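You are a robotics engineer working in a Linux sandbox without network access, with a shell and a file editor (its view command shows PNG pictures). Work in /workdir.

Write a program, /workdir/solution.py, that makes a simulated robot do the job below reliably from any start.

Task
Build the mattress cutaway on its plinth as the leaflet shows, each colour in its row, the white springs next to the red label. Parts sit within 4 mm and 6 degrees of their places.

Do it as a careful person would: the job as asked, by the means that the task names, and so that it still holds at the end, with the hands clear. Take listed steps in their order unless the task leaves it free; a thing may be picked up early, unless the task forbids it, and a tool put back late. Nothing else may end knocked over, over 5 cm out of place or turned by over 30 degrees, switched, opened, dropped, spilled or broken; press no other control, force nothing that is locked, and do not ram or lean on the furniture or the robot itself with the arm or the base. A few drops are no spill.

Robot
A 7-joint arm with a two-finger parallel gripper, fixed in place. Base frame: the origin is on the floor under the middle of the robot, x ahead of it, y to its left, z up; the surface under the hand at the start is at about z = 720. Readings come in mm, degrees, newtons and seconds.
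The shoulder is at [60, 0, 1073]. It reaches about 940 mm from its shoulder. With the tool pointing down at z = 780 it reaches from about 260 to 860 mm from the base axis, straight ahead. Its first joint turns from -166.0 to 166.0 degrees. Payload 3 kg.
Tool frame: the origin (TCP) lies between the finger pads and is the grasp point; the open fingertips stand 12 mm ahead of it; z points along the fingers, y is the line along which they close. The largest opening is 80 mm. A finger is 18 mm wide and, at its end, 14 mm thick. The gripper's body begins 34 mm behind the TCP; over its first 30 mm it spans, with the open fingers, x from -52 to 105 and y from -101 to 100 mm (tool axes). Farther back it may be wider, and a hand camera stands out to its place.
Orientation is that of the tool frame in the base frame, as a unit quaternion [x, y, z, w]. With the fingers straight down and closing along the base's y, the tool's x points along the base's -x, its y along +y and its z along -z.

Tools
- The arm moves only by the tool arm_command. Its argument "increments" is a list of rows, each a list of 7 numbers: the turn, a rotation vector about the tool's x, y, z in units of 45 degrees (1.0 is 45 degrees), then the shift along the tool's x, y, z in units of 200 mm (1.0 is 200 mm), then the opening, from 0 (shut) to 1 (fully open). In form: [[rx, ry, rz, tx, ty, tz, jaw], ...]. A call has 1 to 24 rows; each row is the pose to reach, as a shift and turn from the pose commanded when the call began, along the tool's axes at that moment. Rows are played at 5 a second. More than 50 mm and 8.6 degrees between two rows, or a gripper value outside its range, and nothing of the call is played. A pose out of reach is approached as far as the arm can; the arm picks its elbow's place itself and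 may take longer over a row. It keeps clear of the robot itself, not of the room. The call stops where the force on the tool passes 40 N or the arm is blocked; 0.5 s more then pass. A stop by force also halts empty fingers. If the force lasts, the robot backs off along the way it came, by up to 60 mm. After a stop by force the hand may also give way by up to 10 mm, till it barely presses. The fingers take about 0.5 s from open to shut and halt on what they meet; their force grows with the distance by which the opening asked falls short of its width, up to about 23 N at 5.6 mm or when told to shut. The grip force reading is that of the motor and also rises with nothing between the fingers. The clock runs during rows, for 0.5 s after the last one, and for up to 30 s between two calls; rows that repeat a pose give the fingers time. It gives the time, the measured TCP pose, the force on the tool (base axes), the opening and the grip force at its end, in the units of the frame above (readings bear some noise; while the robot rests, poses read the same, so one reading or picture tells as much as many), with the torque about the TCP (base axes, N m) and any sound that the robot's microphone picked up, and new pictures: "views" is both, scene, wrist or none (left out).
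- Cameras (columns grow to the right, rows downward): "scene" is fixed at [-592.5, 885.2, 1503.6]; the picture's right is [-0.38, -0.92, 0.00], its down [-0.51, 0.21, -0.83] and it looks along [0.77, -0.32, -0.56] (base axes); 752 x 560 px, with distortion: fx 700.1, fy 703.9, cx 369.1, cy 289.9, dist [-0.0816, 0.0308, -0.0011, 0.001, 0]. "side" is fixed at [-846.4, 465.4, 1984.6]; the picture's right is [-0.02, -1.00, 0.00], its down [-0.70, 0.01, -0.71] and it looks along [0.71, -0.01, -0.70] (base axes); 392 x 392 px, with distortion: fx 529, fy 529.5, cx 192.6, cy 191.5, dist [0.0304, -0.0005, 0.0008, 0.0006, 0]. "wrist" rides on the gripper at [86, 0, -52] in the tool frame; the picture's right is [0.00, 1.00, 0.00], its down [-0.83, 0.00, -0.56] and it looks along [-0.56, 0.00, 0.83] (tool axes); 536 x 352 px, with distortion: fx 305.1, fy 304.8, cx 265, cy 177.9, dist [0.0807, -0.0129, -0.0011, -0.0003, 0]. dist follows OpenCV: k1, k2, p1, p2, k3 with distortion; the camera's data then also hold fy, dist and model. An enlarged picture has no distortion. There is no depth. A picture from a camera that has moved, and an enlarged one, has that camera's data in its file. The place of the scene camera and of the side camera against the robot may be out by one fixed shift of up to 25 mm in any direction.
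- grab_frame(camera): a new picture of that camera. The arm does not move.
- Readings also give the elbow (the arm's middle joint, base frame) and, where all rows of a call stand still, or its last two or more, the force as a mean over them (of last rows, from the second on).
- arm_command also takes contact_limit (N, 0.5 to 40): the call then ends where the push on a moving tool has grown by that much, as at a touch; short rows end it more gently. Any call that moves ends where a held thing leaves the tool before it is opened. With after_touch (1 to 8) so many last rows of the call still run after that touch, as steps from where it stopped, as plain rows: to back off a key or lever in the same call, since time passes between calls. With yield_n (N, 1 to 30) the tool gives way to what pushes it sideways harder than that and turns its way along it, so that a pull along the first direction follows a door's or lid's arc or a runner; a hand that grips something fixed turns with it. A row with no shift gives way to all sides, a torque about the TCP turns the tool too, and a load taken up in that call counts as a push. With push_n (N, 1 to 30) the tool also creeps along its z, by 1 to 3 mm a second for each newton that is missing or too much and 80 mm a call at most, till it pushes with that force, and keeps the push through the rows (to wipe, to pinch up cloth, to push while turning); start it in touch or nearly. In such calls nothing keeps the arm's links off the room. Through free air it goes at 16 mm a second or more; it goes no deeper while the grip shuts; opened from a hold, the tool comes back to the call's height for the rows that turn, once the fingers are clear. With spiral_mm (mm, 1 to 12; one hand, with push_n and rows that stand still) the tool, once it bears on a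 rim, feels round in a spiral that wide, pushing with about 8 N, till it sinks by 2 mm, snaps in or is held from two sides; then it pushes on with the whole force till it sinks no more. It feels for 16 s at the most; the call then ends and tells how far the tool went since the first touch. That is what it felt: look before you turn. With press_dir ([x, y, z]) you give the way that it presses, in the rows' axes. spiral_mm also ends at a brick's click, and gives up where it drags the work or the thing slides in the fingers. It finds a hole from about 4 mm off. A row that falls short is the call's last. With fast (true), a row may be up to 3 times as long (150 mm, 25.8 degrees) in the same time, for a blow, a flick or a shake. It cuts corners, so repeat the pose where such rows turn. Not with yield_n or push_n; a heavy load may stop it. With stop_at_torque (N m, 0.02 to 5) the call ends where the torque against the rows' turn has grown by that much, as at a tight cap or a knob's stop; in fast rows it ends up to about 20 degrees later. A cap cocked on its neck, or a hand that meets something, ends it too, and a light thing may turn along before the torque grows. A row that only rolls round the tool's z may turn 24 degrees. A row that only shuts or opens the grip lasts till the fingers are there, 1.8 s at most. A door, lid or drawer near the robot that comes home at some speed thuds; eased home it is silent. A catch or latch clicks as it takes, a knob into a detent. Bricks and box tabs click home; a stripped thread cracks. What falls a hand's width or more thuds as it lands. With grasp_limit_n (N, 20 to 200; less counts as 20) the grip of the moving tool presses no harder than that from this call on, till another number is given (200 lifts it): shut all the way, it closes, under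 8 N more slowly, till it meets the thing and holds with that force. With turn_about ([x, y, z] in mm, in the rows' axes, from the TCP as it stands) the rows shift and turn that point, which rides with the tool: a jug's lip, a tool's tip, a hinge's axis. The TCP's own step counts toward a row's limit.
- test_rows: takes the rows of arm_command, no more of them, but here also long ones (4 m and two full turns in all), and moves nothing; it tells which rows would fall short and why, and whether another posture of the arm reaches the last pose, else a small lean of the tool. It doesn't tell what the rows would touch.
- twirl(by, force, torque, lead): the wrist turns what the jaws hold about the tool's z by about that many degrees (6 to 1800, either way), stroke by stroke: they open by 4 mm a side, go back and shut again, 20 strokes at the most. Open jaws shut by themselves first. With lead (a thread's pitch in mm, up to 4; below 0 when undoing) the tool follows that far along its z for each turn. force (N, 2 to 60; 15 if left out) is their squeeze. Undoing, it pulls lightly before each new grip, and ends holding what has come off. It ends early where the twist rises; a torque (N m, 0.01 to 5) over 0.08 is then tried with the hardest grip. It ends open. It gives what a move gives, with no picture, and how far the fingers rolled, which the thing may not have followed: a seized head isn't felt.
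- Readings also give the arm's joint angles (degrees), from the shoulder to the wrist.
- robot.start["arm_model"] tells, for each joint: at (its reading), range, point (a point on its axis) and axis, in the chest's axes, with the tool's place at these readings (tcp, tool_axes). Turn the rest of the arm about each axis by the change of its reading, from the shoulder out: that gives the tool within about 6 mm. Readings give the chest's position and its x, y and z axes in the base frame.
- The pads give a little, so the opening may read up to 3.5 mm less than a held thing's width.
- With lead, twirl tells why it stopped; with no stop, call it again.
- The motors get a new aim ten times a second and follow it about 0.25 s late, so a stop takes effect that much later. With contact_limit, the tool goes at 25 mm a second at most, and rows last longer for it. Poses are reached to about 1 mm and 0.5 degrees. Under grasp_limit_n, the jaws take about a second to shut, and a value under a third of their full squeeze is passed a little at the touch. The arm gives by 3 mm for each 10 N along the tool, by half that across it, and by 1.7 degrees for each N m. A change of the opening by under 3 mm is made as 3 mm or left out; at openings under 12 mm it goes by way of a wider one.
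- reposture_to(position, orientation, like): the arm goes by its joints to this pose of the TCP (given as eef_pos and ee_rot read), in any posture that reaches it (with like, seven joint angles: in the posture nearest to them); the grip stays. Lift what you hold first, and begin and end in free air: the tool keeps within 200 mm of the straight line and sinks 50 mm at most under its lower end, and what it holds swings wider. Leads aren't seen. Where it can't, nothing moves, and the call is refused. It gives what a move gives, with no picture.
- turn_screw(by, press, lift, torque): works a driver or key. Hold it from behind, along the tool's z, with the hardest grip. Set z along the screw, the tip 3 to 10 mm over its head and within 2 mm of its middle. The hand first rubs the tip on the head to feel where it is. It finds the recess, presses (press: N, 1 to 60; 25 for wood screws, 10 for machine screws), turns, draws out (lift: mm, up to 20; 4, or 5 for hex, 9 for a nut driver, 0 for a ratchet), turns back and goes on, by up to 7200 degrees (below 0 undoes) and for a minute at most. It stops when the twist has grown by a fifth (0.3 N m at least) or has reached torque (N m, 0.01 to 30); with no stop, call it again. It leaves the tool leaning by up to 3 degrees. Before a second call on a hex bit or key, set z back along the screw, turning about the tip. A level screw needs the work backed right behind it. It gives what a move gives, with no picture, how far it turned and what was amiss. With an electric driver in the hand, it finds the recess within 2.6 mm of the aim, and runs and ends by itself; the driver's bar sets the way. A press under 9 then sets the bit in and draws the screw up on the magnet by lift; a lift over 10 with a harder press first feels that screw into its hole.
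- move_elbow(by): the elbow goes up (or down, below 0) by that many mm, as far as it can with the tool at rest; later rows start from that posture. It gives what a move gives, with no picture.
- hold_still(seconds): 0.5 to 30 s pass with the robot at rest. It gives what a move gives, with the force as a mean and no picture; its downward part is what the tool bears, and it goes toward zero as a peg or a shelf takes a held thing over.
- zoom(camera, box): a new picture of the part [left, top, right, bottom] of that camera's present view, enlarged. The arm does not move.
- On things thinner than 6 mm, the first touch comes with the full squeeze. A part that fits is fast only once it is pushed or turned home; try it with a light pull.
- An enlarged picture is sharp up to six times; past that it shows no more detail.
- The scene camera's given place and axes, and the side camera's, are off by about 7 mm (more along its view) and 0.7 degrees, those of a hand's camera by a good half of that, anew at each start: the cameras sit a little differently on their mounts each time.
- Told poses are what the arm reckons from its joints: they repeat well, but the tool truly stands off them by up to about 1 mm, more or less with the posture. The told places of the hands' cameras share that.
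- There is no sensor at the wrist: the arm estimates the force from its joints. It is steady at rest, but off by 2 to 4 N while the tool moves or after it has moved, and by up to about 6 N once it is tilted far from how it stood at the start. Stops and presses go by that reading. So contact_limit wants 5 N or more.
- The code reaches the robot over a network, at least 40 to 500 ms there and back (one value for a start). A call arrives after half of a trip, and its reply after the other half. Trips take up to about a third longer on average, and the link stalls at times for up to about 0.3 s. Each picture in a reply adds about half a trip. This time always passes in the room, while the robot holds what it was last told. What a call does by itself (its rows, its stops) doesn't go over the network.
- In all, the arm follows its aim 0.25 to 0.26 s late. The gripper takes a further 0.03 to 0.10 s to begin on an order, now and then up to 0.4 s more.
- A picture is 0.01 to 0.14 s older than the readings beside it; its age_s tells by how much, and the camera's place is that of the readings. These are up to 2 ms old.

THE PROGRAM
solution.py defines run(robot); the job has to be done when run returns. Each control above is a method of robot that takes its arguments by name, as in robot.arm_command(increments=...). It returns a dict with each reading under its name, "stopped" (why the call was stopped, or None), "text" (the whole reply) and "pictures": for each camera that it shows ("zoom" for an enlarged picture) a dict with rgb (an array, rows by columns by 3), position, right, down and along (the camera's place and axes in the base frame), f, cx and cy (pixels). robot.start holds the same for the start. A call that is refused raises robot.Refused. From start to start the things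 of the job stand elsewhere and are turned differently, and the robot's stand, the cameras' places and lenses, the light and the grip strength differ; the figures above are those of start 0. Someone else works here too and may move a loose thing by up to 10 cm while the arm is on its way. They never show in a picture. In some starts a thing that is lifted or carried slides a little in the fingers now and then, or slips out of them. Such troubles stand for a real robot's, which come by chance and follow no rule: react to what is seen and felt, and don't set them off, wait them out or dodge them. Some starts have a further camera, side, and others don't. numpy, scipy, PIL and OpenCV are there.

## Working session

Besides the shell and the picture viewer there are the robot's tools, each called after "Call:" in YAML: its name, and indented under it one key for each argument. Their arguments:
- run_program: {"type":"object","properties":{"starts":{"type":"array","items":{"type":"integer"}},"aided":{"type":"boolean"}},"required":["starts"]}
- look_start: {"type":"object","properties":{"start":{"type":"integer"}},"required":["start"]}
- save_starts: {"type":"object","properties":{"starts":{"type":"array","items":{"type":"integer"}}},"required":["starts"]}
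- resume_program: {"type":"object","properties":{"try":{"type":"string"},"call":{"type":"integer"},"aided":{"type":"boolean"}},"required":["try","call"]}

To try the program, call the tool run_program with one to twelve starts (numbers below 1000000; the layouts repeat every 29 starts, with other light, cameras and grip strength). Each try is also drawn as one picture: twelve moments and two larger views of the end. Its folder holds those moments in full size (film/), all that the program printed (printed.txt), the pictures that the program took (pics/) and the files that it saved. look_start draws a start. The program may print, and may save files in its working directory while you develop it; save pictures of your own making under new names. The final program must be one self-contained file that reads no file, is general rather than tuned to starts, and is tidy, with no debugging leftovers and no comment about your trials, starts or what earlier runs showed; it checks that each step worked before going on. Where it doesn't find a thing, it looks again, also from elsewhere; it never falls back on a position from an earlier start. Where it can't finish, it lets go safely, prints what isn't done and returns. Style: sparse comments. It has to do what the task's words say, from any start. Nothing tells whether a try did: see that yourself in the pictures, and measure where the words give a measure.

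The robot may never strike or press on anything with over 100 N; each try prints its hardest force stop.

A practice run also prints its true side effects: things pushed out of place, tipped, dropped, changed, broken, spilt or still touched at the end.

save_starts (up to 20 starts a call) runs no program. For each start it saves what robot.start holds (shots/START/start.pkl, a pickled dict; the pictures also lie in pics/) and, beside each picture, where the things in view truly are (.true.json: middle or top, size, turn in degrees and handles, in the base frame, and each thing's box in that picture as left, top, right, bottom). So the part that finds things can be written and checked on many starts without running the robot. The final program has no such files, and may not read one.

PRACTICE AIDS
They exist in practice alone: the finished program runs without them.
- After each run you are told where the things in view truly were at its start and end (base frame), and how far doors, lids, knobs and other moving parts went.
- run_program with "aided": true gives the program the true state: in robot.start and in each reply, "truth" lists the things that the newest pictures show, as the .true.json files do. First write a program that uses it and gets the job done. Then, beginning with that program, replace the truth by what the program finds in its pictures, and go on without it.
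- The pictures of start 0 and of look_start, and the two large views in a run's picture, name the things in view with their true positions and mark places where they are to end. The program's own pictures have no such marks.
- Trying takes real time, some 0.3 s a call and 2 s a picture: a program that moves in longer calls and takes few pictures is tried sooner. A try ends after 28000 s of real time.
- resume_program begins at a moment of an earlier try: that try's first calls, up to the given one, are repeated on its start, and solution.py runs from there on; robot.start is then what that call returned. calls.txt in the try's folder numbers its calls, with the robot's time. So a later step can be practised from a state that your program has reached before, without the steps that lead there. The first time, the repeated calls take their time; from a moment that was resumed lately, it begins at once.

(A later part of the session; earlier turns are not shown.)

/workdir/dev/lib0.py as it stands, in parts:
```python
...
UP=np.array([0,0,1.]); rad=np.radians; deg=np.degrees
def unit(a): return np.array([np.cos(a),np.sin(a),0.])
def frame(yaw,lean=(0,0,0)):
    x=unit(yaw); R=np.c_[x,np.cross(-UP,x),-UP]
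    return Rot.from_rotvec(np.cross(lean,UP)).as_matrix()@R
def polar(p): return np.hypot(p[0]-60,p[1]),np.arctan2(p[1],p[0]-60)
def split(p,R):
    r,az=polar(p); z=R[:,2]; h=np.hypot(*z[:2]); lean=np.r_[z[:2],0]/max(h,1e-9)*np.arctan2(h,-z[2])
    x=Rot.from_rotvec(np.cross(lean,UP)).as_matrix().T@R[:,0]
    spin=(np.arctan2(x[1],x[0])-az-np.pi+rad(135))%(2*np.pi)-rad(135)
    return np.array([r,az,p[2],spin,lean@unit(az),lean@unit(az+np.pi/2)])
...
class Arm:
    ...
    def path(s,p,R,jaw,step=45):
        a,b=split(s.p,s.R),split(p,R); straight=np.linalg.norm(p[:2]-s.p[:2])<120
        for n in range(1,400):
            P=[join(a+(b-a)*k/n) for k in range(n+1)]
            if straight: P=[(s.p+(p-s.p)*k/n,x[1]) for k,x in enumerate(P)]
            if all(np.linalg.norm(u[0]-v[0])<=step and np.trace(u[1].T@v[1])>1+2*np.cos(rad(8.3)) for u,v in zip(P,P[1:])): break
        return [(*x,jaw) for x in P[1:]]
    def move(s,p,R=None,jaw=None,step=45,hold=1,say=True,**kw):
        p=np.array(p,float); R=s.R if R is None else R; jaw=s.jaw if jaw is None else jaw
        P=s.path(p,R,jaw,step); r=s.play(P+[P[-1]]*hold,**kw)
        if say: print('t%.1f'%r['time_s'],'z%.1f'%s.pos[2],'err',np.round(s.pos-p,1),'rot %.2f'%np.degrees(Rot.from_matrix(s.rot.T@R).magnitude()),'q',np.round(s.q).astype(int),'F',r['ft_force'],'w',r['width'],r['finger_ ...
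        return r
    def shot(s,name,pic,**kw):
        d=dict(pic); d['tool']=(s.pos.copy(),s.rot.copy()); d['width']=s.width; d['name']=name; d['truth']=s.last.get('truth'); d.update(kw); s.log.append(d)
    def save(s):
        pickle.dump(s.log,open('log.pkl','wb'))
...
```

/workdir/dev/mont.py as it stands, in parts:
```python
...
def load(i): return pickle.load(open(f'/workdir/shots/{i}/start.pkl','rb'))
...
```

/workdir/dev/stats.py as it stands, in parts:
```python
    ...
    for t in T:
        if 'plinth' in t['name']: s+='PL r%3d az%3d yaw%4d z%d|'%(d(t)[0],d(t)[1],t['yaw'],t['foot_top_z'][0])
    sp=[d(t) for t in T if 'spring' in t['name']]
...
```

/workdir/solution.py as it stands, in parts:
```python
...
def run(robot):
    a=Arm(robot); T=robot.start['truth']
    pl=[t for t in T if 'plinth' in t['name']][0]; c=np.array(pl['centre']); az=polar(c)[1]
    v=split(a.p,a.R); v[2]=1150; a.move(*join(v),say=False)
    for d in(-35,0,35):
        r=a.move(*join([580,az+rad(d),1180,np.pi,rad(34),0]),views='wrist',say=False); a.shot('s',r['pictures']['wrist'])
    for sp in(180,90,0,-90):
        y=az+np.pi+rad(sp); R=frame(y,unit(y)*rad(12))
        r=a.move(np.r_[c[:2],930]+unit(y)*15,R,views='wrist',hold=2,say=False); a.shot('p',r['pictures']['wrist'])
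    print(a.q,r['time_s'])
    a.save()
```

Call:
run_program:
  starts: [0,1,3,9,10,16]
  aided: true

```text
start 0: the program ran to its end; ended at 25 s after 9 calls; force stops 0; side effects: none; picture: runs/005_start0/film.png
truly, at the start (base frame, mm): sample plinth middle [372.0, 390.0, 736.0], turned -52.0 degrees; pocket spring middle [184.0, 614.0, 762.0], turned -48.0 degrees; pocket spring middle [20.0, 621.0, 762.0], turned 41.0 degrees; pocket spring middle [429.0, 597.0, 762.0], turned -147.0 degrees; pocket spring middle [191.0, 520.0, 762.0], turned 44.0 degrees; pocket spring middle [318.0, 824.0, 762.0], turned -76.0 degrees; pocket spring middle [327.0, 608.0, 762.0], turned 83.0 degrees; pocket spring middle [337.0, 712.0, 762.0], turned -26.0 degrees; pocket spring middle [107.0, 578.0, 762.0], turned 52.0 degrees; pocket spring middle [125.0, 695.0, 762.0], turned -89.0 degrees; foam edge rail middle [668.0, 70.0, 762.0], turned -33.0 degrees; foam edge rail middle [815.0, 193.0, 762.0], turned -43.0 degrees; foam strip middle [581.0, 211.0, 731.0], turned -40.0 degrees; foam strip middle [630.0, 282.0, 731.0], turned -44.0 degrees; foam strip middle [512.0, 144.0, 731.0], turned -48.0 degrees; quilted top panel middle [786.0, 406.0, 738.0], turned -38.0 degrees
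truly, at the end (base frame, mm): sample plinth middle [372.0, 390.0, 736.0], turned -52.0 degrees; pocket spring middle [184.0, 614.0, 762.0], turned -48.0 degrees; pocket spring middle [20.0, 621.0, 762.0], turned 41.0 degrees; pocket spring middle [429.0, 597.0, 762.0], turned -147.0 degrees; pocket spring middle [191.0, 520.0, 762.0], turned 44.0 degrees; pocket spring middle [318.0, 824.0, 762.0], turned -76.0 degrees; pocket spring middle [327.0, 608.0, 762.0], turned 83.0 degrees; pocket spring middle [337.0, 712.0, 762.0], turned -26.0 degrees; pocket spring middle [107.0, 578.0, 762.0], turned 52.0 degrees; pocket spring middle [125.0, 695.0, 762.0], turned -89.0 degrees; foam edge rail middle [668.0, 70.0, 762.0], turned -33.0 degrees; foam edge rail middle [815.0, 193.0, 762.0], turned -43.0 degrees; foam strip middle [581.0, 211.0, 731.0], turned -40.0 degrees; foam strip middle [630.0, 282.0, 731.0], turned -44.0 degrees; foam strip middle [512.0, 144.0, 731.0], turned -48.0 degrees; quilted top panel middle [786.0, 406.0, 738.0], turned -38.0 degrees
[ 63.2   4.5 -12.6 136.3  20.1  41.1  73.6] 25.3

start 1: the program ran to its end; ended at 26 s after 9 calls; force stops 0; side effects: none; picture: runs/005_start1/film.png
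truly, at the start (base frame, mm): sample plinth middle [425.0, 448.0, 736.0], turned 140.0 degrees; pocket spring middle [159.0, 641.0, 762.0], turned 161.0 degrees; pocket spring middle [42.0, 611.0, 762.0], turned 17.0 degrees; pocket spring middle [307.0, 627.0, 762.0], turned 111.0 degrees; pocket spring middle [202.0, 416.0, 762.0], turned -157.0 degrees; pocket spring middle [187.0, 804.0, 762.0], turned -157.0 degrees; pocket spring middle [234.0, 528.0, 762.0], turned -87.0 degrees; pocket spring middle [236.0, 684.0, 762.0], turned -1.0 degrees; pocket spring middle [115.0, 532.0, 762.0], turned -58.0 degrees; pocket spring middle [92.0, 692.0, 762.0], turned 120.0 degrees; foam edge rail middle [749.0, 89.0, 762.0], turned -97.0 degrees; foam edge rail middle [916.0, 237.0, 762.0], turned -180.0 degrees; foam strip middle [543.0, 163.0, 731.0], turned -31.0 degrees; foam strip middle [630.0, 259.0, 731.0], turned -44.0 degrees; foam strip middle [346.0, 298.0, 731.0], turned 139.0 degrees; quilted top panel middle [760.0, 383.0, 738.0], turned -7.0 degrees
truly, at the end (base frame, mm): sample plinth middle [425.0, 448.0, 736.0], turned 140.0 degrees; pocket spring middle [159.0, 641.0, 762.0], turned 161.0 degrees; pocket spring middle [42.0, 611.0, 762.0], turned 17.0 degrees; pocket spring middle [307.0, 627.0, 762.0], turned 111.0 degrees; pocket spring middle [202.0, 416.0, 762.0], turned -157.0 degrees; pocket spring middle [187.0, 804.0, 762.0], turned -157.0 degrees; pocket spring middle [234.0, 528.0, 762.0], turned -87.0 degrees; pocket spring middle [236.0, 684.0, 762.0], turned -1.0 degrees; pocket spring middle [115.0, 532.0, 762.0], turned -58.0 degrees; pocket spring middle [92.0, 692.0, 762.0], turned 120.0 degrees; foam edge rail middle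 [749.0, 89.0, 762.0], turned -97.0 degrees; foam edge rail middle [916.0, 237.0, 762.0], turned -180.0 degrees; foam strip middle [543.0, 163.0, 731.0], turned -31.0 degrees; foam strip middle [630.0, 259.0, 731.0], turned -44.0 degrees; foam strip middle [346.0, 298.0, 731.0], turned 139.0 degrees; quilted top panel middle [760.0, 383.0, 738.0], turned -7.0 degrees
[109.3  34.5 -65.3 116.8  51.6  60.7  55.4] 26.1

start 3: the program ran to its end; ended at 28 s after 9 calls; force stops 0; side effects: none; picture: runs/005_start3/film.png
truly, at the start (base frame, mm): sample plinth middle [453.0, 297.0, 736.0], turned 29.0 degrees; pocket spring middle [415.0, 606.0, 762.0], turned -11.0 degrees; pocket spring middle [338.0, 669.0, 762.0], turned -22.0 degrees; pocket spring middle [555.0, 514.0, 762.0], turned 1.0 degrees; pocket spring middle [321.0, 490.0, 762.0], turned 124.0 degrees; pocket spring middle [488.0, 603.0, 762.0], turned -106.0 degrees; pocket spring middle [473.0, 518.0, 762.0], turned 135.0 degrees; pocket spring middle [575.0, 616.0, 762.0], turned 70.0 degrees; pocket spring middle [313.0, 590.0, 762.0], turned 22.0 degrees; pocket spring middle [436.0, 699.0, 762.0], turned 68.0 degrees; foam edge rail middle [454.0, -216.0, 762.0], turned 31.0 degrees; foam edge rail middle [615.0, -225.0, 762.0], turned 97.0 degrees; foam strip middle [390.0, 27.0, 731.0], turned -89.0 degrees; foam strip middle [505.0, 21.0, 731.0], turned -75.0 degrees; foam strip middle [311.0, -18.0, 731.0], turned -90.0 degrees; quilted top panel middle [694.0, -51.0, 738.0], turned -108.0 degrees
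truly, at the end (base frame, mm): sample plinth middle [453.0, 297.0, 736.0], turned 29.0 degrees; pocket spring middle [415.0, 606.0, 762.0], turned -11.0 degrees; pocket spring middle [338.0, 669.0, 762.0], turned -22.0 degrees; pocket spring middle [555.0, 514.0, 762.0], turned 1.0 degrees; pocket spring middle [321.0, 490.0, 762.0], turned 124.0 degrees; pocket spring middle [488.0, 603.0, 762.0], turned -106.0 degrees; pocket spring middle [473.0, 518.0, 762.0], turned 135.0 degrees; pocket spring middle [575.0, 616.0, 762.0], turned 70.0 degrees; pocket spring middle [313.0, 590.0, 762.0], turned 22.0 degrees; pocket spring middle [436.0, 699.0, 762.0], turned 68.0 degrees; foam edge rail middle [454.0, -216.0, 762.0], turned 31.0 degrees; foam edge rail middle [615.0, -225.0, 762.0], turned 97.0 degrees; foam strip middle [390.0, 27.0, 731.0], turned -89.0 degrees; foam strip middle [505.0, 21.0, 731.0], turned -75.0 degrees; foam strip middle [311.0, -18.0, 731.0], turned -90.0 degrees; quilted top panel middle [694.0, -51.0, 738.0], turned -108.0 degrees
[108.8  12.5 -72.7 136.2  34.4  45.7  64. ] 27.8

start 9: the program ran to its end; ended at 25 s after 8 calls; force stops 0; side effects: none; picture: runs/005_start9/film.png
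truly, at the start (base frame, mm): sample plinth middle [491.0, 172.0, 736.0], turned 178.0 degrees; pocket spring middle [517.0, 547.0, 762.0], turned -87.0 degrees; pocket spring middle [372.0, 625.0, 762.0], turned 136.0 degrees; pocket spring middle [595.0, 417.0, 762.0], turned 106.0 degrees; pocket spring middle [399.0, 369.0, 762.0], turned -99.0 degrees; pocket spring middle [618.0, 611.0, 762.0], turned 84.0 degrees; pocket spring middle [515.0, 407.0, 762.0], turned -86.0 degrees; pocket spring middle [587.0, 494.0, 762.0], turned 109.0 degrees; pocket spring middle [388.0, 515.0, 762.0], turned 40.0 degrees; pocket spring middle [471.0, 668.0, 762.0], turned 67.0 degrees; foam edge rail middle [423.0, -237.0, 762.0], turned -97.0 degrees; foam edge rail middle [682.0, -183.0, 762.0], turned -110.0 degrees; foam strip middle [445.0, -59.0, 731.0], turned -90.0 degrees; foam strip middle [535.0, -68.0, 731.0], turned -101.0 degrees; foam strip middle [354.0, -58.0, 731.0], turned 98.0 degrees; quilted top panel middle [747.0, -42.0, 738.0], turned 8.0 degrees
truly, at the end (base frame, mm): sample plinth middle [491.0, 172.0, 736.0], turned 178.0 degrees; pocket spring middle [517.0, 547.0, 762.0], turned -87.0 degrees; pocket spring middle [372.0, 625.0, 762.0], turned 136.0 degrees; pocket spring middle [595.0, 417.0, 762.0], turned 106.0 degrees; pocket spring middle [399.0, 369.0, 762.0], turned -99.0 degrees; pocket spring middle [618.0, 611.0, 762.0], turned 84.0 degrees; pocket spring middle [515.0, 407.0, 762.0], turned -86.0 degrees; pocket spring middle [587.0, 494.0, 762.0], turned 109.0 degrees; pocket spring middle [388.0, 515.0, 762.0], turned 40.0 degrees; pocket spring middle [471.0, 668.0, 762.0], turned 67.0 degrees; foam edge rail middle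 [423.0, -237.0, 762.0], turned -97.0 degrees; foam edge rail middle [682.0, -183.0, 762.0], turned -110.0 degrees; foam strip middle [445.0, -59.0, 731.0], turned -90.0 degrees; foam strip middle [535.0, -68.0, 731.0], turned -101.0 degrees; foam strip middle [354.0, -58.0, 731.0], turned 98.0 degrees; quilted top panel middle [747.0, -42.0, 738.0], turned 8.0 degrees
[ 53.7  -0.8 -32.6 142.8  18.4  39.6  74.8] 24.5

start 10: the program ran to its end; ended at 26 s after 9 calls; force stops 0; side effects: none; picture: runs/005_start10/film.png
truly, at the start (base frame, mm): sample plinth middle [394.0, 389.0, 736.0], turned 52.0 degrees; pocket spring middle [107.0, 597.0, 762.0], turned -29.0 degrees; pocket spring middle [-21.0, 585.0, 762.0], turned -104.0 degrees; pocket spring middle [327.0, 571.0, 762.0], turned 102.0 degrees; pocket spring middle [142.0, 470.0, 762.0], turned -153.0 degrees; pocket spring middle [122.0, 759.0, 762.0], turned 119.0 degrees; pocket spring middle [213.0, 529.0, 762.0], turned -60.0 degrees; pocket spring middle [291.0, 739.0, 762.0], turned -105.0 degrees; pocket spring middle [55.0, 515.0, 762.0], turned -77.0 degrees; pocket spring middle [189.0, 654.0, 762.0], turned -111.0 degrees; foam edge rail middle [599.0, 22.0, 762.0], turned 139.0 degrees; foam edge rail middle [798.0, 158.0, 762.0], turned -74.0 degrees; foam strip middle [528.0, 161.0, 731.0], turned -44.0 degrees; foam strip middle [618.0, 229.0, 731.0], turned -33.0 degrees; foam strip middle [455.0, 103.0, 731.0], turned -48.0 degrees; quilted top panel middle [749.0, 368.0, 738.0], turned 29.0 degrees
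truly, at the end (base frame, mm): sample plinth middle [394.0, 389.0, 736.0], turned 52.0 degrees; pocket spring middle [107.0, 597.0, 762.0], turned -29.0 degrees; pocket spring middle [-21.0, 585.0, 762.0], turned -104.0 degrees; pocket spring middle [327.0, 571.0, 762.0], turned 102.0 degrees; pocket spring middle [142.0, 470.0, 762.0], turned -153.0 degrees; pocket spring middle [122.0, 759.0, 762.0], turned 119.0 degrees; pocket spring middle [213.0, 529.0, 762.0], turned -60.0 degrees; pocket spring middle [291.0, 739.0, 762.0], turned -105.0 degrees; pocket spring middle [55.0, 515.0, 762.0], turned -77.0 degrees; pocket spring middle [189.0, 654.0, 762.0], turned -111.0 degrees; foam edge rail middle [599.0, 22.0, 762.0], turned 139.0 degrees; foam edge rail middle [798.0, 158.0, 762.0], turned -74.0 degrees; foam strip middle [528.0, 161.0, 731.0], turned -44.0 degrees; foam strip middle [618.0, 229.0, 731.0], turned -33.0 degrees; foam strip middle [455.0, 103.0, 731.0], turned -48.0 degrees; quilted top panel middle [749.0, 368.0, 738.0], turned 29.0 degrees
[125.4  34.9 -80.8 129.7  56.   60.6  50.5] 26.2

start 16: the program ran to its end; ended at 31 s after 9 calls; force stops 0; side effects: none; picture: runs/005_start16/film.png
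truly, at the start (base frame, mm): sample plinth middle [417.0, 414.0, 736.0], turned -47.0 degrees; pocket spring middle [224.0, 633.0, 762.0], turned -58.0 degrees; pocket spring middle [49.0, 650.0, 762.0], turned -130.0 degrees; pocket spring middle [375.0, 614.0, 762.0], turned 45.0 degrees; pocket spring middle [194.0, 477.0, 762.0], turned -50.0 degrees; pocket spring middle [262.0, 849.0, 762.0], turned 63.0 degrees; pocket spring middle [263.0, 561.0, 762.0], turned -17.0 degrees; pocket spring middle [282.0, 695.0, 762.0], turned -63.0 degrees; pocket spring middle [114.0, 531.0, 762.0], turned 93.0 degrees; pocket spring middle [140.0, 735.0, 762.0], turned -142.0 degrees; foam edge rail middle [658.0, 73.0, 762.0], turned -45.0 degrees; foam edge rail middle [745.0, 68.0, 762.0], turned -65.0 degrees; foam strip middle [580.0, 208.0, 731.0], turned -40.0 degrees; foam strip middle [685.0, 300.0, 731.0], turned -35.0 degrees; foam strip middle [506.0, 143.0, 731.0], turned -51.0 degrees; quilted top panel middle [783.0, 430.0, 738.0], turned 117.0 degrees
truly, at the end (base frame, mm): sample plinth middle [417.0, 414.0, 736.0], turned -47.0 degrees; pocket spring middle [224.0, 633.0, 762.0], turned -58.0 degrees; pocket spring middle [49.0, 650.0, 762.0], turned -130.0 degrees; pocket spring middle [375.0, 614.0, 762.0], turned 45.0 degrees; pocket spring middle [194.0, 477.0, 762.0], turned -50.0 degrees; pocket spring middle [262.0, 849.0, 762.0], turned 63.0 degrees; pocket spring middle [263.0, 561.0, 762.0], turned -17.0 degrees; pocket spring middle [282.0, 695.0, 762.0], turned -63.0 degrees; pocket spring middle [114.0, 531.0, 762.0], turned 93.0 degrees; pocket spring middle [140.0, 735.0, 762.0], turned -142.0 degrees; foam edge rail middle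 [658.0, 73.0, 762.0], turned -45.0 degrees; foam edge rail middle [745.0, 68.0, 762.0], turned -65.0 degrees; foam strip middle [580.0, 208.0, 731.0], turned -40.0 degrees; foam strip middle [685.0, 300.0, 731.0], turned -35.0 degrees; foam strip middle [506.0, 143.0, 731.0], turned -51.0 degrees; quilted top panel middle [783.0, 430.0, 738.0], turned 117.0 degrees
[122.   58.  -86.  121.4  72.6  79.1  44.8] 30.5
```

```bash
cd /workdir; ls runs
```

```text
003_start2
004_start0
005_start0
005_start1
005_start10
005_start16
005_start3
005_start9
```

```bash
cd /workdir; cat > dev/show.py <<'E'
import pickle,cv2,numpy as np,sys
def grid(ims,n,path,scale=1):
    ims=[cv2.resize(i,None,fx=scale,fy=scale,interpolation=cv2.INTER_CUBIC) if scale!=1 else i for i in ims]
    h=max(i.shape[0] for i in ims); w=max(i.shape[1] for i in ims)
    ims=[cv2.copyMakeBorder(i,0,h-i.shape[0],0,w-i.shape[1],0) for i in ims]
    while len(ims)%n: ims.append(np.zeros_like(ims[0]))
    cv2.imwrite(path,np.vstack([np.hstack(ims[i:i+n]) for i in range(0,len(ims),n)]))
def log(r): return pickle.load(open(f'/workdir/runs/{r}/log.pkl','rb'))
E
python3 -c "
import sys; sys.path.insert(0,'dev')
from show import *
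ims=[]
for s in (0,1,10,16):
    ims+=[d['rgb'][...,::-1] for d in log(f'005_start{s}') if d['name']=='s'][::-1]
grid(ims,3,'dev/a.jpg')
"
```

```text
(no output)
```

View /workdir/dev/a.jpg

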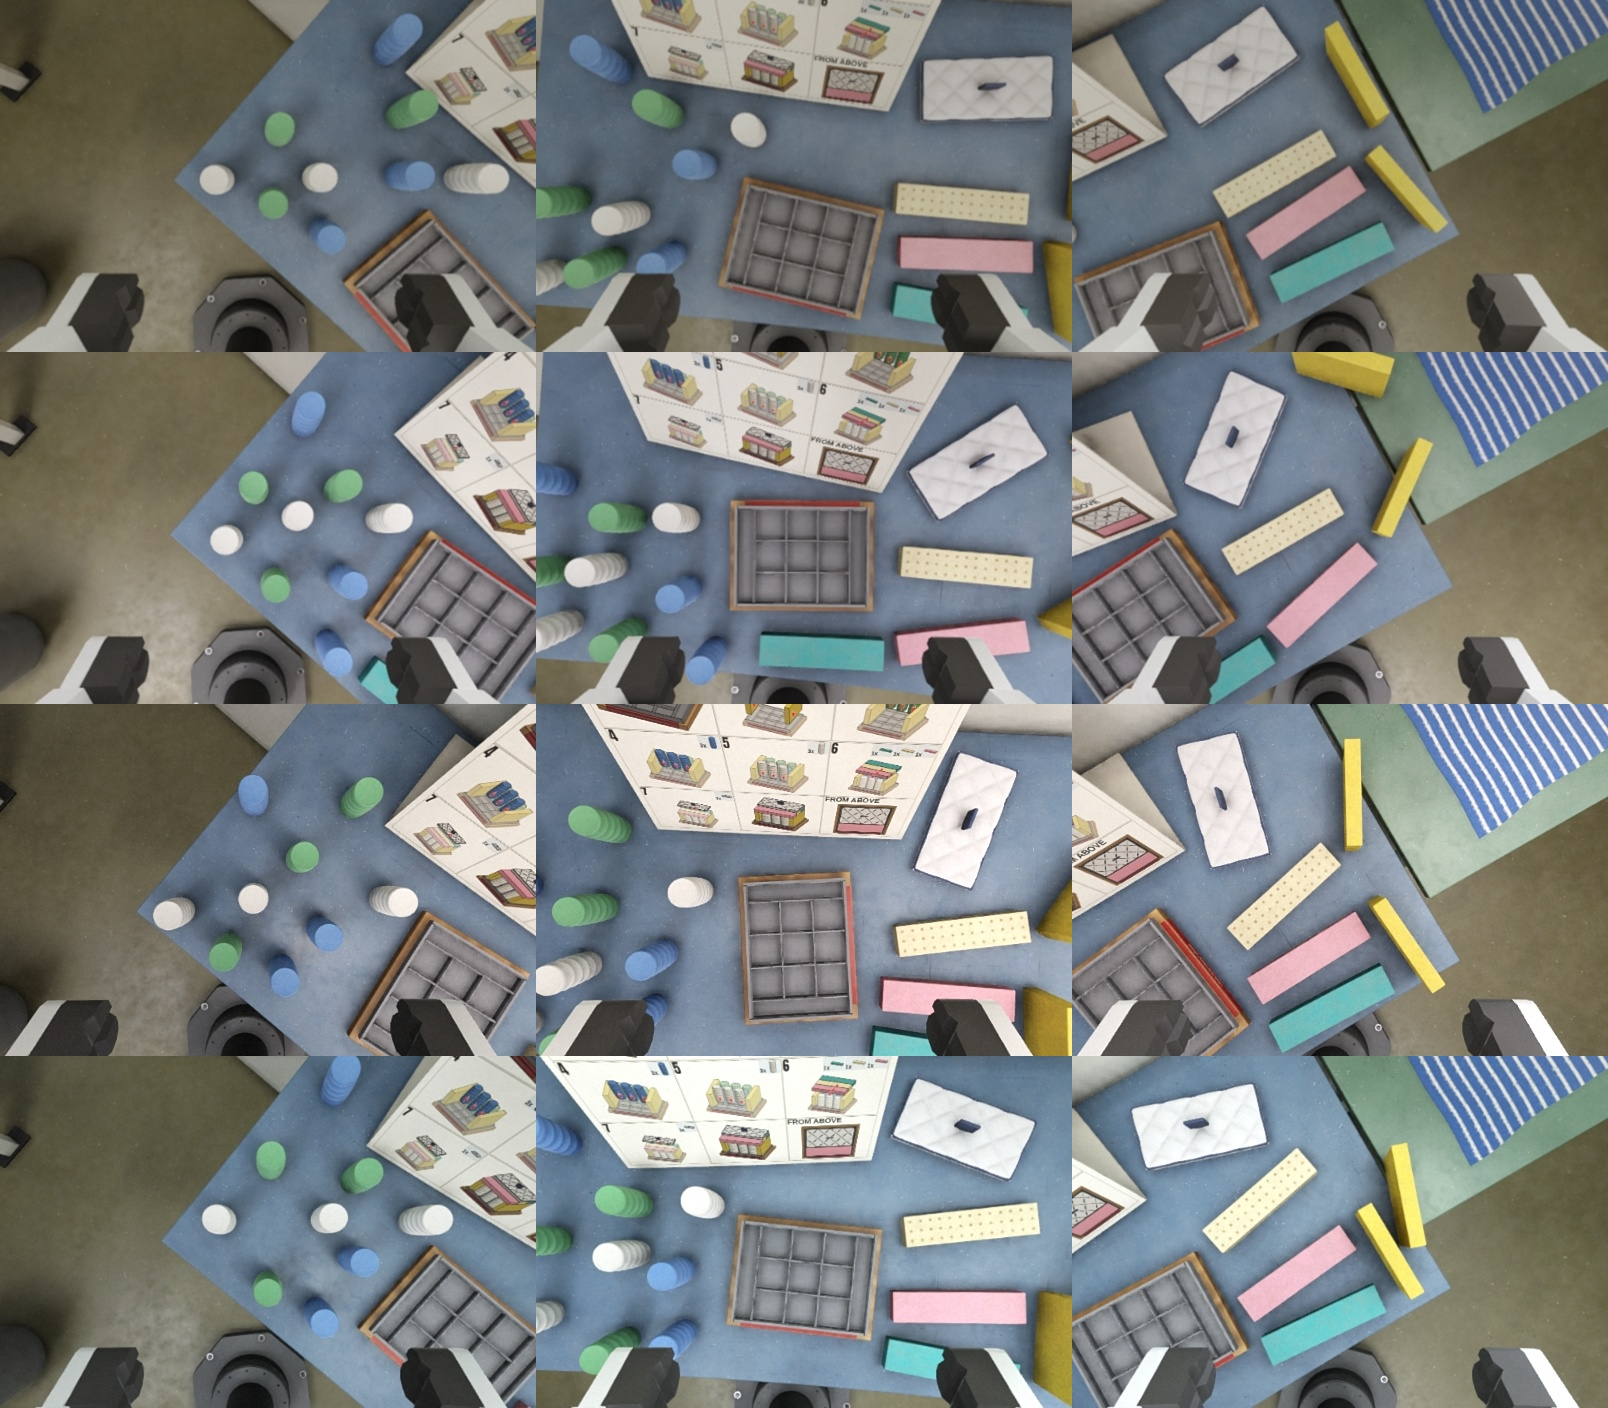

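```bash
cd /workdir; cat > dev/geo.py <<'E'
import sys; sys.path.insert(0,'/workdir/dev')
from show import *
from scipy.spatial.transform import Rotation as Rot
def proj(d,P,cal=np.zeros(6)):
    A=np.array([d['right'],d['down'],d['along']]); c=(P-d['position'])@A.T
    c=(c-cal[:3])@Rot.from_rotvec(cal[3:6]).as_matrix()
    x,y=c[...,0]/c[...,2],c[...,1]/c[...,2]
    if 'dist' in d:
        k1,k2,p1,p2,k3=d['dist']; r=x*x+y*y; g=1+k1*r+k2*r*r
        x,y=x*g+2*p1*x*y+p2*(r+2*x*x),y*g+p1*(r+2*y*y)+2*p2*x*y
    return np.stack([d['f']*x+d['cx'],d.get('fy',d['f'])*y+d['cy']],-1)
def rect(d,c,yaw,z,w,h,s,cal=np.zeros(6)):
    X,Y=np.meshgrid(np.arange(-w,w,s),-np.arange(-h,h,s))
    P=np.stack([c[0]+X*np.cos(yaw)-Y*np.sin(yaw),c[1]+X*np.sin(yaw)+Y*np.cos(yaw),X*0+z],-1)
    u=proj(d,P,cal).astype(np.float32); return cv2.remap(d['rgb'],u[...,0],u[...,1],cv2.INTER_CUBIC)
E
python3 -c "
import sys; sys.path.insert(0,'dev')
from geo import *
L=[d for d in log('005_start1') if d['name']=='p']
ims=[]
for d in L:
    im=rect(d,(425,448),np.radians(140),750,135,105,1/3)[...,::-1].copy()
    for x in range(-130,131,10): cv2.line(im,(405+3*x,310),(405+3*x,320 if x%50 else 330),(0,255,255),1)
    for x in range(-100,101,10): cv2.line(im,(400,315+3*x),(410 if x%50 else 420,315+3*x),(0,255,255),1)
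    ims.append(im)
grid(ims,2,'dev/a.jpg')
"
```

```text
(no output)
```

View /workdir/dev/a.jpg

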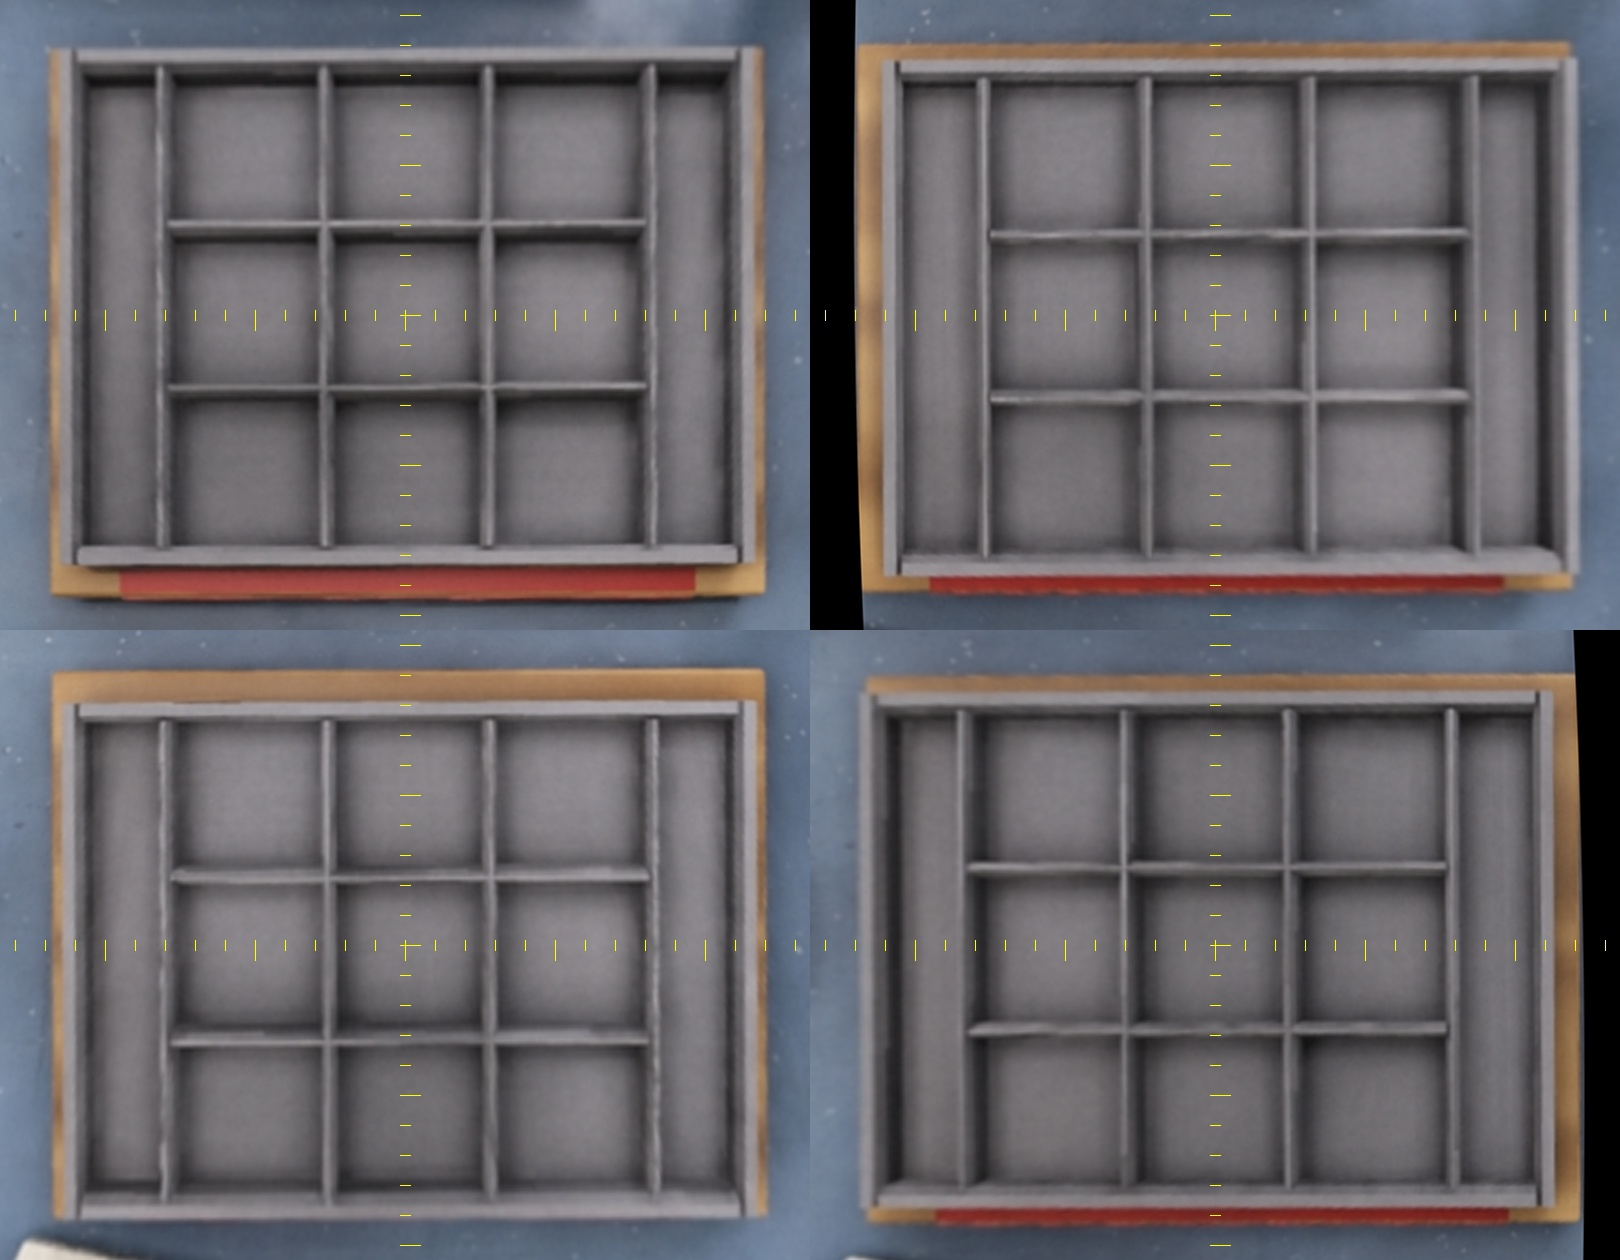

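```bash
cd /workdir; cat > dev/e3.py <<'E'
def run(robot):
    a=Arm(robot); T=robot.start['truth']
    def tr(name,near):
        r=robot.grab_frame(camera='scene'); L=[t for t in r['truth'] if name in t['name']]
        return min(L,key=lambda t:np.linalg.norm(np.array(t['centre'][:2])-near[:2]))
    pl=[t for t in T if 'plinth' in t['name']][0]; c=np.array(pl['centre']); py=rad(pl['yaw']); ex,ey=unit(py),unit(py+np.pi/2)
    def at(x,y,z): return np.r_[c[:2],z]+x*ex+y*ey
    def best(p,yaw): return min((yaw,yaw+np.pi),key=lambda y:abs(split(p,frame(y))[3]-rad(20)))
    def rel(t):
        d=np.array(t['centre'])-c; return np.round([d@ex,d@ey,t['centre'][2]],1),t['yaw']-pl['yaw'],t['tilt'],t['foot_top_z']
    def pick(p,R,op,name):
        a.move(np.r_[a.p[:2],930],say=False); a.move(np.r_[p[:2],930],R,jaw=op,say=False); r=a.move(p+UP*80,say=False,views='wrist'); a.shot('pre',r['pictures']['wrist'])
        a.move(p,step=25,say=False); r=a.move(p,jaw=0,hold=2); print(name,'gripped')
        r=a.move(np.r_[p[:2],930],views='wrist'); a.shot('held',r['pictures']['wrist'])
    def put(p,R,op,name,touch=True):
        a.move(np.r_[p[:2],930],R,say=False); r=a.move(p+UP*25,step=25,views='wrist'); a.shot('over',r['pictures']['wrist'])
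        if touch: r=a.move(p-UP*6,step=3,contact_limit=6,hold=0)
        else: r=a.move(p,step=8)
        a.move(a.p,jaw=op,hold=2); a.move(a.p-a.R[:,2]*30,step=10,say=False); r=a.move(np.r_[a.p[:2],930],views='wrist',say=False); a.shot('after',r['pictures']['wrist'])
        print(name,'->',rel(tr(name,p)))
    for t,x in zip([t for t in T if 'rail' in t['name']],(-96,96)):
        p=np.r_[t['centre'][:2],795.]; pick(p,frame(best(p,rad(t['yaw']+90))),50,'rail')
        q=at(x,0,813); put(q,frame(best(q,py+np.pi/2)),34,'rail')
    S=[t for t in T if 'spring' in t['name']]
    for i,(t,x,y,tilt) in enumerate([(S[8],-54,54,0),(S[7],0,54,0),(S[3],-54,0,11),(S[5],0,0,11)]):
        p=np.r_[t['centre'][:2],797.]; pick(p,frame(polar(p)[1]+np.pi),70,'spring')
        R=frame(best(c,py),ey*rad(tilt)); q=at(x,y,738+23.5*np.sin(rad(tilt)))-R[:,2]*77
        if i==2:
            a.move(at(0,0,930),R)
        put(q,R,52,'spring')
    r=a.move(at(0,0,930),frame(rad(90)),jaw=30)
    for cam in('scene','side'):
        pic=robot.grab_frame(camera=cam)['pictures'][cam]; d=a.pos-pic['position']; u=pic['cx']+pic['f']*(d@pic['right'])/(d@pic['along']); v=pic['cy']+pic['f']*(d@pic['down'])/(d@pic['along'])
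        z=robot.zoom(camera=cam,box=[int(u-70),int(v-75),int(u+70),int(v+30)]); a.shot('hand',z['pictures']['zoom'])
    a.save()
E
cat dev/lib0.py dev/e3.py > solution.py
```

```text
(no output)
```

Call:
run_program:
  starts: [2]
  aided: true

```text
start 2: the program ran to its end; ended at 129 s after 85 calls; force stops 0; side effects: none; picture: runs/006_start2/film.png
truly, at the start (base frame, mm): sample plinth middle [382.0, 255.0, 736.0], turned 140.0 degrees; pocket spring middle [128.0, 518.0, 762.0], turned -128.0 degrees; pocket spring middle [19.0, 519.0, 762.0], turned 164.0 degrees; pocket spring middle [399.0, 472.0, 762.0], turned -102.0 degrees; pocket spring middle [212.0, 335.0, 762.0], turned -126.0 degrees; pocket spring middle [261.0, 707.0, 762.0], turned 28.0 degrees; pocket spring middle [237.0, 420.0, 762.0], turned -69.0 degrees; pocket spring middle [325.0, 567.0, 762.0], turned -111.0 degrees; pocket spring middle [71.0, 444.0, 762.0], turned 99.0 degrees; pocket spring middle [207.0, 591.0, 762.0], turned -33.0 degrees; foam edge rail middle [658.0, -79.0, 762.0], turned -44.0 degrees; foam edge rail middle [731.0, 304.0, 762.0], turned 132.0 degrees; foam strip middle [582.0, 74.0, 731.0], turned -45.0 degrees; foam strip middle [635.0, 120.0, 731.0], turned -44.0 degrees; foam strip middle [519.0, -9.0, 731.0], turned -52.0 degrees; quilted top panel middle [793.0, 202.0, 738.0], turned -151.0 degrees
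truly, at the end (base frame, mm): sample plinth middle [382.0, 255.0, 736.0], turned 140.0 degrees; pocket spring middle [128.0, 518.0, 762.0], turned -128.0 degrees; pocket spring middle [19.0, 519.0, 762.0], turned 164.0 degrees; pocket spring middle [390.0, 469.0, 762.0], turned -93.0 degrees; pocket spring middle [421.0, 219.0, 784.0], turned -52.0 degrees; pocket spring middle [260.0, 707.0, 762.0], turned 28.0 degrees; pocket spring middle [379.0, 254.0, 784.0], turned 3.0 degrees; pocket spring middle [325.0, 567.0, 762.0], turned -111.0 degrees; pocket spring middle [347.0, 214.0, 784.0], turned 150.0 degrees; pocket spring middle [386.0, 180.0, 784.0], turned 34.0 degrees; foam edge rail middle [455.0, 193.0, 784.0], turned -40.0 degrees; foam edge rail middle [308.0, 316.0, 784.0], turned 140.0 degrees; foam strip middle [582.0, 74.0, 731.0], turned -45.0 degrees; foam strip middle [635.0, 120.0, 731.0], turned -44.0 degrees; foam strip middle [519.0, -9.0, 731.0], turned -52.0 degrees; quilted top panel middle [793.0, 202.0, 738.0], turned -151.0 degrees
 rot 0.20 q [ 44  23  38 144 -41  22  29] F [-1.7, 0.6, 1.5] w 45.1 33.8
spring gripped
t69.4 z930.1 err [ 1.  -0.6  0.1] rot 0.20 q [ 27  -9  63 147  13  38 -10] F [0.3, -0.6, -0.2] w 45.1 33.9
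t73.8 z840.0 err [ 0.5 -0.1  0. ] rot 0.29 q [  18   -1   19  164    0   17 -103] F [-1.3, 2.5, 1.1] w 45.1 34.0
STOP stopped in row 10: the force on the tool changed by as much as was asked; the commanded pose now lies on the row's line, as far along as the tool got
t76.4 z818.4 err [ 0.1 -0.2  9.4] rot 0.27 q [ 17   4  18 163  -6  13 -98] F [-0.3, -0.1, 0.1] w 45.1 34.1
t77.7 z818.4 err [0.2 0.2 0. ] rot 0.11 q [ 17   4  18 163  -7  12 -98] F [-0.8, 0.7, 0.2] w 52.1 0.1
spring -> (array([5.00e-01, 5.39e+01, 7.84e+02]), 10.0, 0, [742.0, 827.0])
t88.1 z797.0 err [-0.4 -0.2  0. ] rot 0.20 q [ 19  14  37 158 -40  13  29] F [-0.1, 0.6, 2.0] w 45.1 33.6
spring gripped
t90.0 z930.3 err [ 0.2 -1.   0.3] rot 0.34 q [ 19 -25  51 160  30  41 -22] F [0.1, 1.1, 0.0] w 45.1 34.4
t92.8 z929.6 err [ 0.5 -0.3 -0.4] rot 0.26 q [   9   -5   30  145    1   50 -102] F [-0.5, 1.9, 1.1] w 45.1 34.4
t95.5 z842.5 err [ 0.2  0.5 -0.6] rot 0.19 q [  7  13  25 141 -14  39 -97] F [-0.3, 0.7, 1.7] w 45.1 34.3
STOP stopped in row 10: the force on the tool changed by as much as was asked; the commanded pose now lies on the row's line, as far along as the tool got
t98.1 z821.7 err [0.7 0.8 9.6] rot 0.19 q [  8  16  23 141 -17  36 -95] F [-1.5, 0.8, 2.1] w 45.1 34.2
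t99.4 z821.8 err [-0.1  0.   0.1] rot 0.00 q [  8  16  23 141 -17  36 -95] F [-1.8, 0.6, 2.1] w 52.1 0.6
spring -> (array([-53. ,   2.5, 784. ]), -192.0, 0, [742.0, 827.0])
t109.9 z796.6 err [-0.5 -1.6 -0.4] rot 0.56 q [ 32  22  29 144 -33  20  23] F [0.1, 0.4, 1.1] w 45.5 33.9
spring gripped
t111.2 z930.0 err [-1.3 -0.9  0. ] rot 0.48 q [ 19  -4  49 145   5  37  -4] F [-0.5, 0.0, -1.4] w 45.5 34.3
t115.4 z842.3 err [-0.2 -1.1 -0.8] rot 0.34 q [ 10  11  28 144 -12  37 -92] F [0.6, 0.4, 0.6] w 45.5 33.6
STOP stopped in row 10: the force on the tool changed by as much as was asked; the commanded pose now lies on the row's line, as far along as the tool got
t118.0 z821.1 err [-0.6 -1.   9. ] rot 0.34 q [ 11  15  26 144 -15  35 -90] F [-1.5, 1.7, 2.4] w 45.5 34.2
t119.3 z821.1 err [-0.1  0.   0. ] rot 0.00 q [ 11  15  26 144 -15  35 -90] F [-1.5, 1.7, 1.6] w 52.5 0.3
spring -> (array([  1.7,   2.7, 784. ]), -137.0, 0, [742.0, 827.0])
t129.1 z929.8 err [-0.4  0.5 -0.2] rot 0.40 q [ -6 -13  46 153  15  37 118] F [0.5, 1.2, -0.7] w 30.5 0.0
```

```bash
cd /workdir; head -c 3300 runs/006_start2/printed.txt | cut -c1-150; python3 -c "
import sys; sys.path.insert(0,'dev')
from show import *
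L=log('006_start2')
print([d['name'] for d in L])
for d in L:
    if d['truth']: print(d['name'],[t['centre'] for t in d['truth'] if abs(t['centre'][0]-395)<15 and abs(t['centre'][1]-470)<15],end='')
grid([L[i]['rgb'][...,::-1] for i in (0,1,2,8,9,10,21,22,23)],3,'dev/a.jpg')
grid([d['rgb'][...,::-1] for d in L[-2:]],2,'dev/b.jpg')
"
```

```text
t7.4 z795.1 err [-0.2  0.5  0.1] rot 0.26 q [ -2  34  -6 115   6  31 -57] F [-0.1, 1.3, 2.5] w 11.2 34.2
rail gripped
t8.7 z930.3 err [-0.1 -0.1  0.3] rot 0.26 q [ -1  19  -7 115   3  46 -56] F [-1.1, 1.2, 1.3] w 11.2 33.5
t12.9 z837.8 err [ 0.1  0.3 -0.2] rot 0.33 q [ 18  10   7 149  -3  22 -21] F [-0.2, 1.0, 0.5] w 11.2 34.0
STOP stopped in row 10: the force on the tool changed by as much as was asked; the commanded pose now lies on the row's line, as far along as the tool
t15.4 z817.2 err [ 0.3  0.3 10.2] rot 0.33 q [ 19  13   7 148  -5  19 -20] F [-0.8, 1.6, 2.6] w 11.2 34.6
t16.8 z817.3 err [0.  0.  0.1] rot 0.00 q [ 19  13   7 148  -5  19 -20] F [-0.8, 1.7, 2.7] w 34.2 0.1
rail -> (array([-9.58e+01,  6.00e-01,  7.84e+02]), -180.0, 0, [742.0, 827.0])
t26.8 z797.0 err [-0.9  0.9  2. ] rot 0.45 q [ 20  54   6  77  -6  49 -15] F [-2.2, 0.4, 3.9] w 11.2 34.4
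rail gripped
t28.1 z931.4 err [-1.4  1.5  1.4] rot 0.52 q [ 20  42   7  78  -5  61 -15] F [0.5, 0.8, 2.2] w 11.2 34.2
t32.7 z837.0 err [-1.2 -1.3 -1. ] rot 0.40 q [ 31   5  20 156  -6  19   6] F [-0.4, 0.6, 1.3] w 11.2 34.5
STOP stopped in row 9: the force on the tool changed by as much as was asked; the commanded pose now lies on the row's line, as far along as the tool 
t35.0 z819.0 err [-0.5 -0.6 12. ] rot 0.58 q [ 32   9  18 156 -10  15   9] F [0.5, 2.2, 2.6] w 11.2 34.1
t36.4 z818.6 err [-0.2 -0.1 -0.4] rot 0.52 q [ 32   9  17 155 -11  16  10] F [-0.6, 0.1, 0.9] w 34.2 0.2
rail -> (array([ 95.9,   0.8, 784. ]), 0.0, 0, [742.0, 827.0])
t46.6 z794.9 err [-1.6 -0.6 -2.1] rot 0.48 q [ 53  38  23 112 -25  35  16] F [-0.9, 0.7, 1.2] w 45.5 33.9
spring gripped
t47.9 z928.3 err [-1.6 -0.1 -1.7] rot 0.48 q [ 48  23  30 113 -15  48  10] F [-0.9, 0.2, -0.5] w 45.5 33.9
t52.9 z840.7 err [-0.1  0.7  0.7] rot 0.52 q [  13    1   16  161   -2   18 -110] F [-1.2, 1.0, 1.7] w 45.4 33.7
STOP stopped in row 11: the force on the tool changed by as much as was asked; the commanded pose now lies on the row's line, as far along as the tool
t55.6 z817.0 err [-0.3  0.4  8. ] rot 0.53 q [  13    6   14  160   -8   14 -106] F [-0.4, 1.0, 2.9] w 45.4 33.4
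t57.0 z817.0 err [0.1 0.  0. ] rot 0.16 q [  13    6   14  160   -8   14 -106] F [-0.2, 0.4, 2.4] w 52.4 0.1
spring -> (array([-51.3,  54.9, 784. ]), -106.0, 0, [742.0, 827.0])
t67.8 z796.6 err [ 0.2  0.  -0.4] rot 0.20 q [ 44  23  38 144 -41  22  29] F [-1.7, 0.6, 1.5] w 45.1 33.8
spring gripped
t69.4 z930.1 err [ 1.  -0.6  0.1] rot 0.20 q [ 27  -9  63 147  13  38 -10] F [0.3, -0.6, -0.2] w 45.1 33.9
t73.8 z840.0 err [ 0.5 -0.1  0. ] rot 0.29 q [  18   -1   19  164    0   17 -103] F [-1.3, 2.5, 1.1] w 45.1 34.0
STOP stopped in row 10: the force on the tool changed by as much as was asked; the commanded pose now lies on the row's line, as far along as the tool
t76.4 z818.4 err [ 0.1 -0.2  9.4] rot 0.27 q [ 17   4  18 163  -6  13 -98] F [-0.3, -0.1, 0.1] w 45.1 34.1
t77.7 z818.4 err [0.2 0.2 0. ] rot 0.11 q [ 17   4  18 163  -7  12 -98] F [-0.8, 0.7, 0.2] w 52.1 0.1
spring -> (array([5.00e-01, 5.39e+01, 7.84e+02]), 10.0, 0, [742.0, 827.0])
t88.1 z797.0 err [-0.4 -0.2  0. ] rot 0.20 q [ 19  14  37 158 -40  13  29] F [-0.1, 0.6, 2.0] w 45.1 33.6
spring gripped
t90.0 z930.3 err [ 0.2 -1.   0.3] rot 0.34 q [ 19 -25  51 160  30  41 -22] F [0.1, 1.1
['pre', 'held', 'over', 'after', 'pre', 'held', 'over', 'after', 'pre', 'held', 'over', 'after', 'pre', 'held', 'over', 'after', 'pre', 'held', 'over', 'after', 'pre', 'held', 'over', 'after', 'hand', 'hand']
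pre [[399.0, 472.0, 762.0]]held [[399.0, 472.0, 762.0]]over [[399.0, 472.0, 762.0]]after [[399.0, 472.0, 762.0]]pre [[399.0, 472.0, 762.0]]held [[399.0, 472.0, 762.0]]over [[390.0, 469.0, 762.0]]after [[390.0, 469.0, 762.0]]pre [[390.0, 469.0, 762.0]]held [[390.0, 469.0, 762.0]]over [[390.0, 469.0, 762.0]]after [[390.0, 469.0, 762.0]]pre [[390.0, 469.0, 762.0]]held [[390.0, 469.0, 762.0]]over [[390.0, 469.0, 762.0]]after [[390.0, 469.0, 762.0]]pre [[390.0, 469.0, 762.0]]held [[390.0, 469.0, 762.0]]over [[390.0, 469.0, 762.0]]after [[390.0, 469.0, 762.0]]pre [[390.0, 469.0, 762.0]]held [[390.0, 469.0, 762.0]]over [[390.0, 469.0, 762.0]]after [[390.0, 469.0, 762.0]]hand [[390.0, 469.0, 762.0]]hand [[390.0, 469.0, 762.0]]
```

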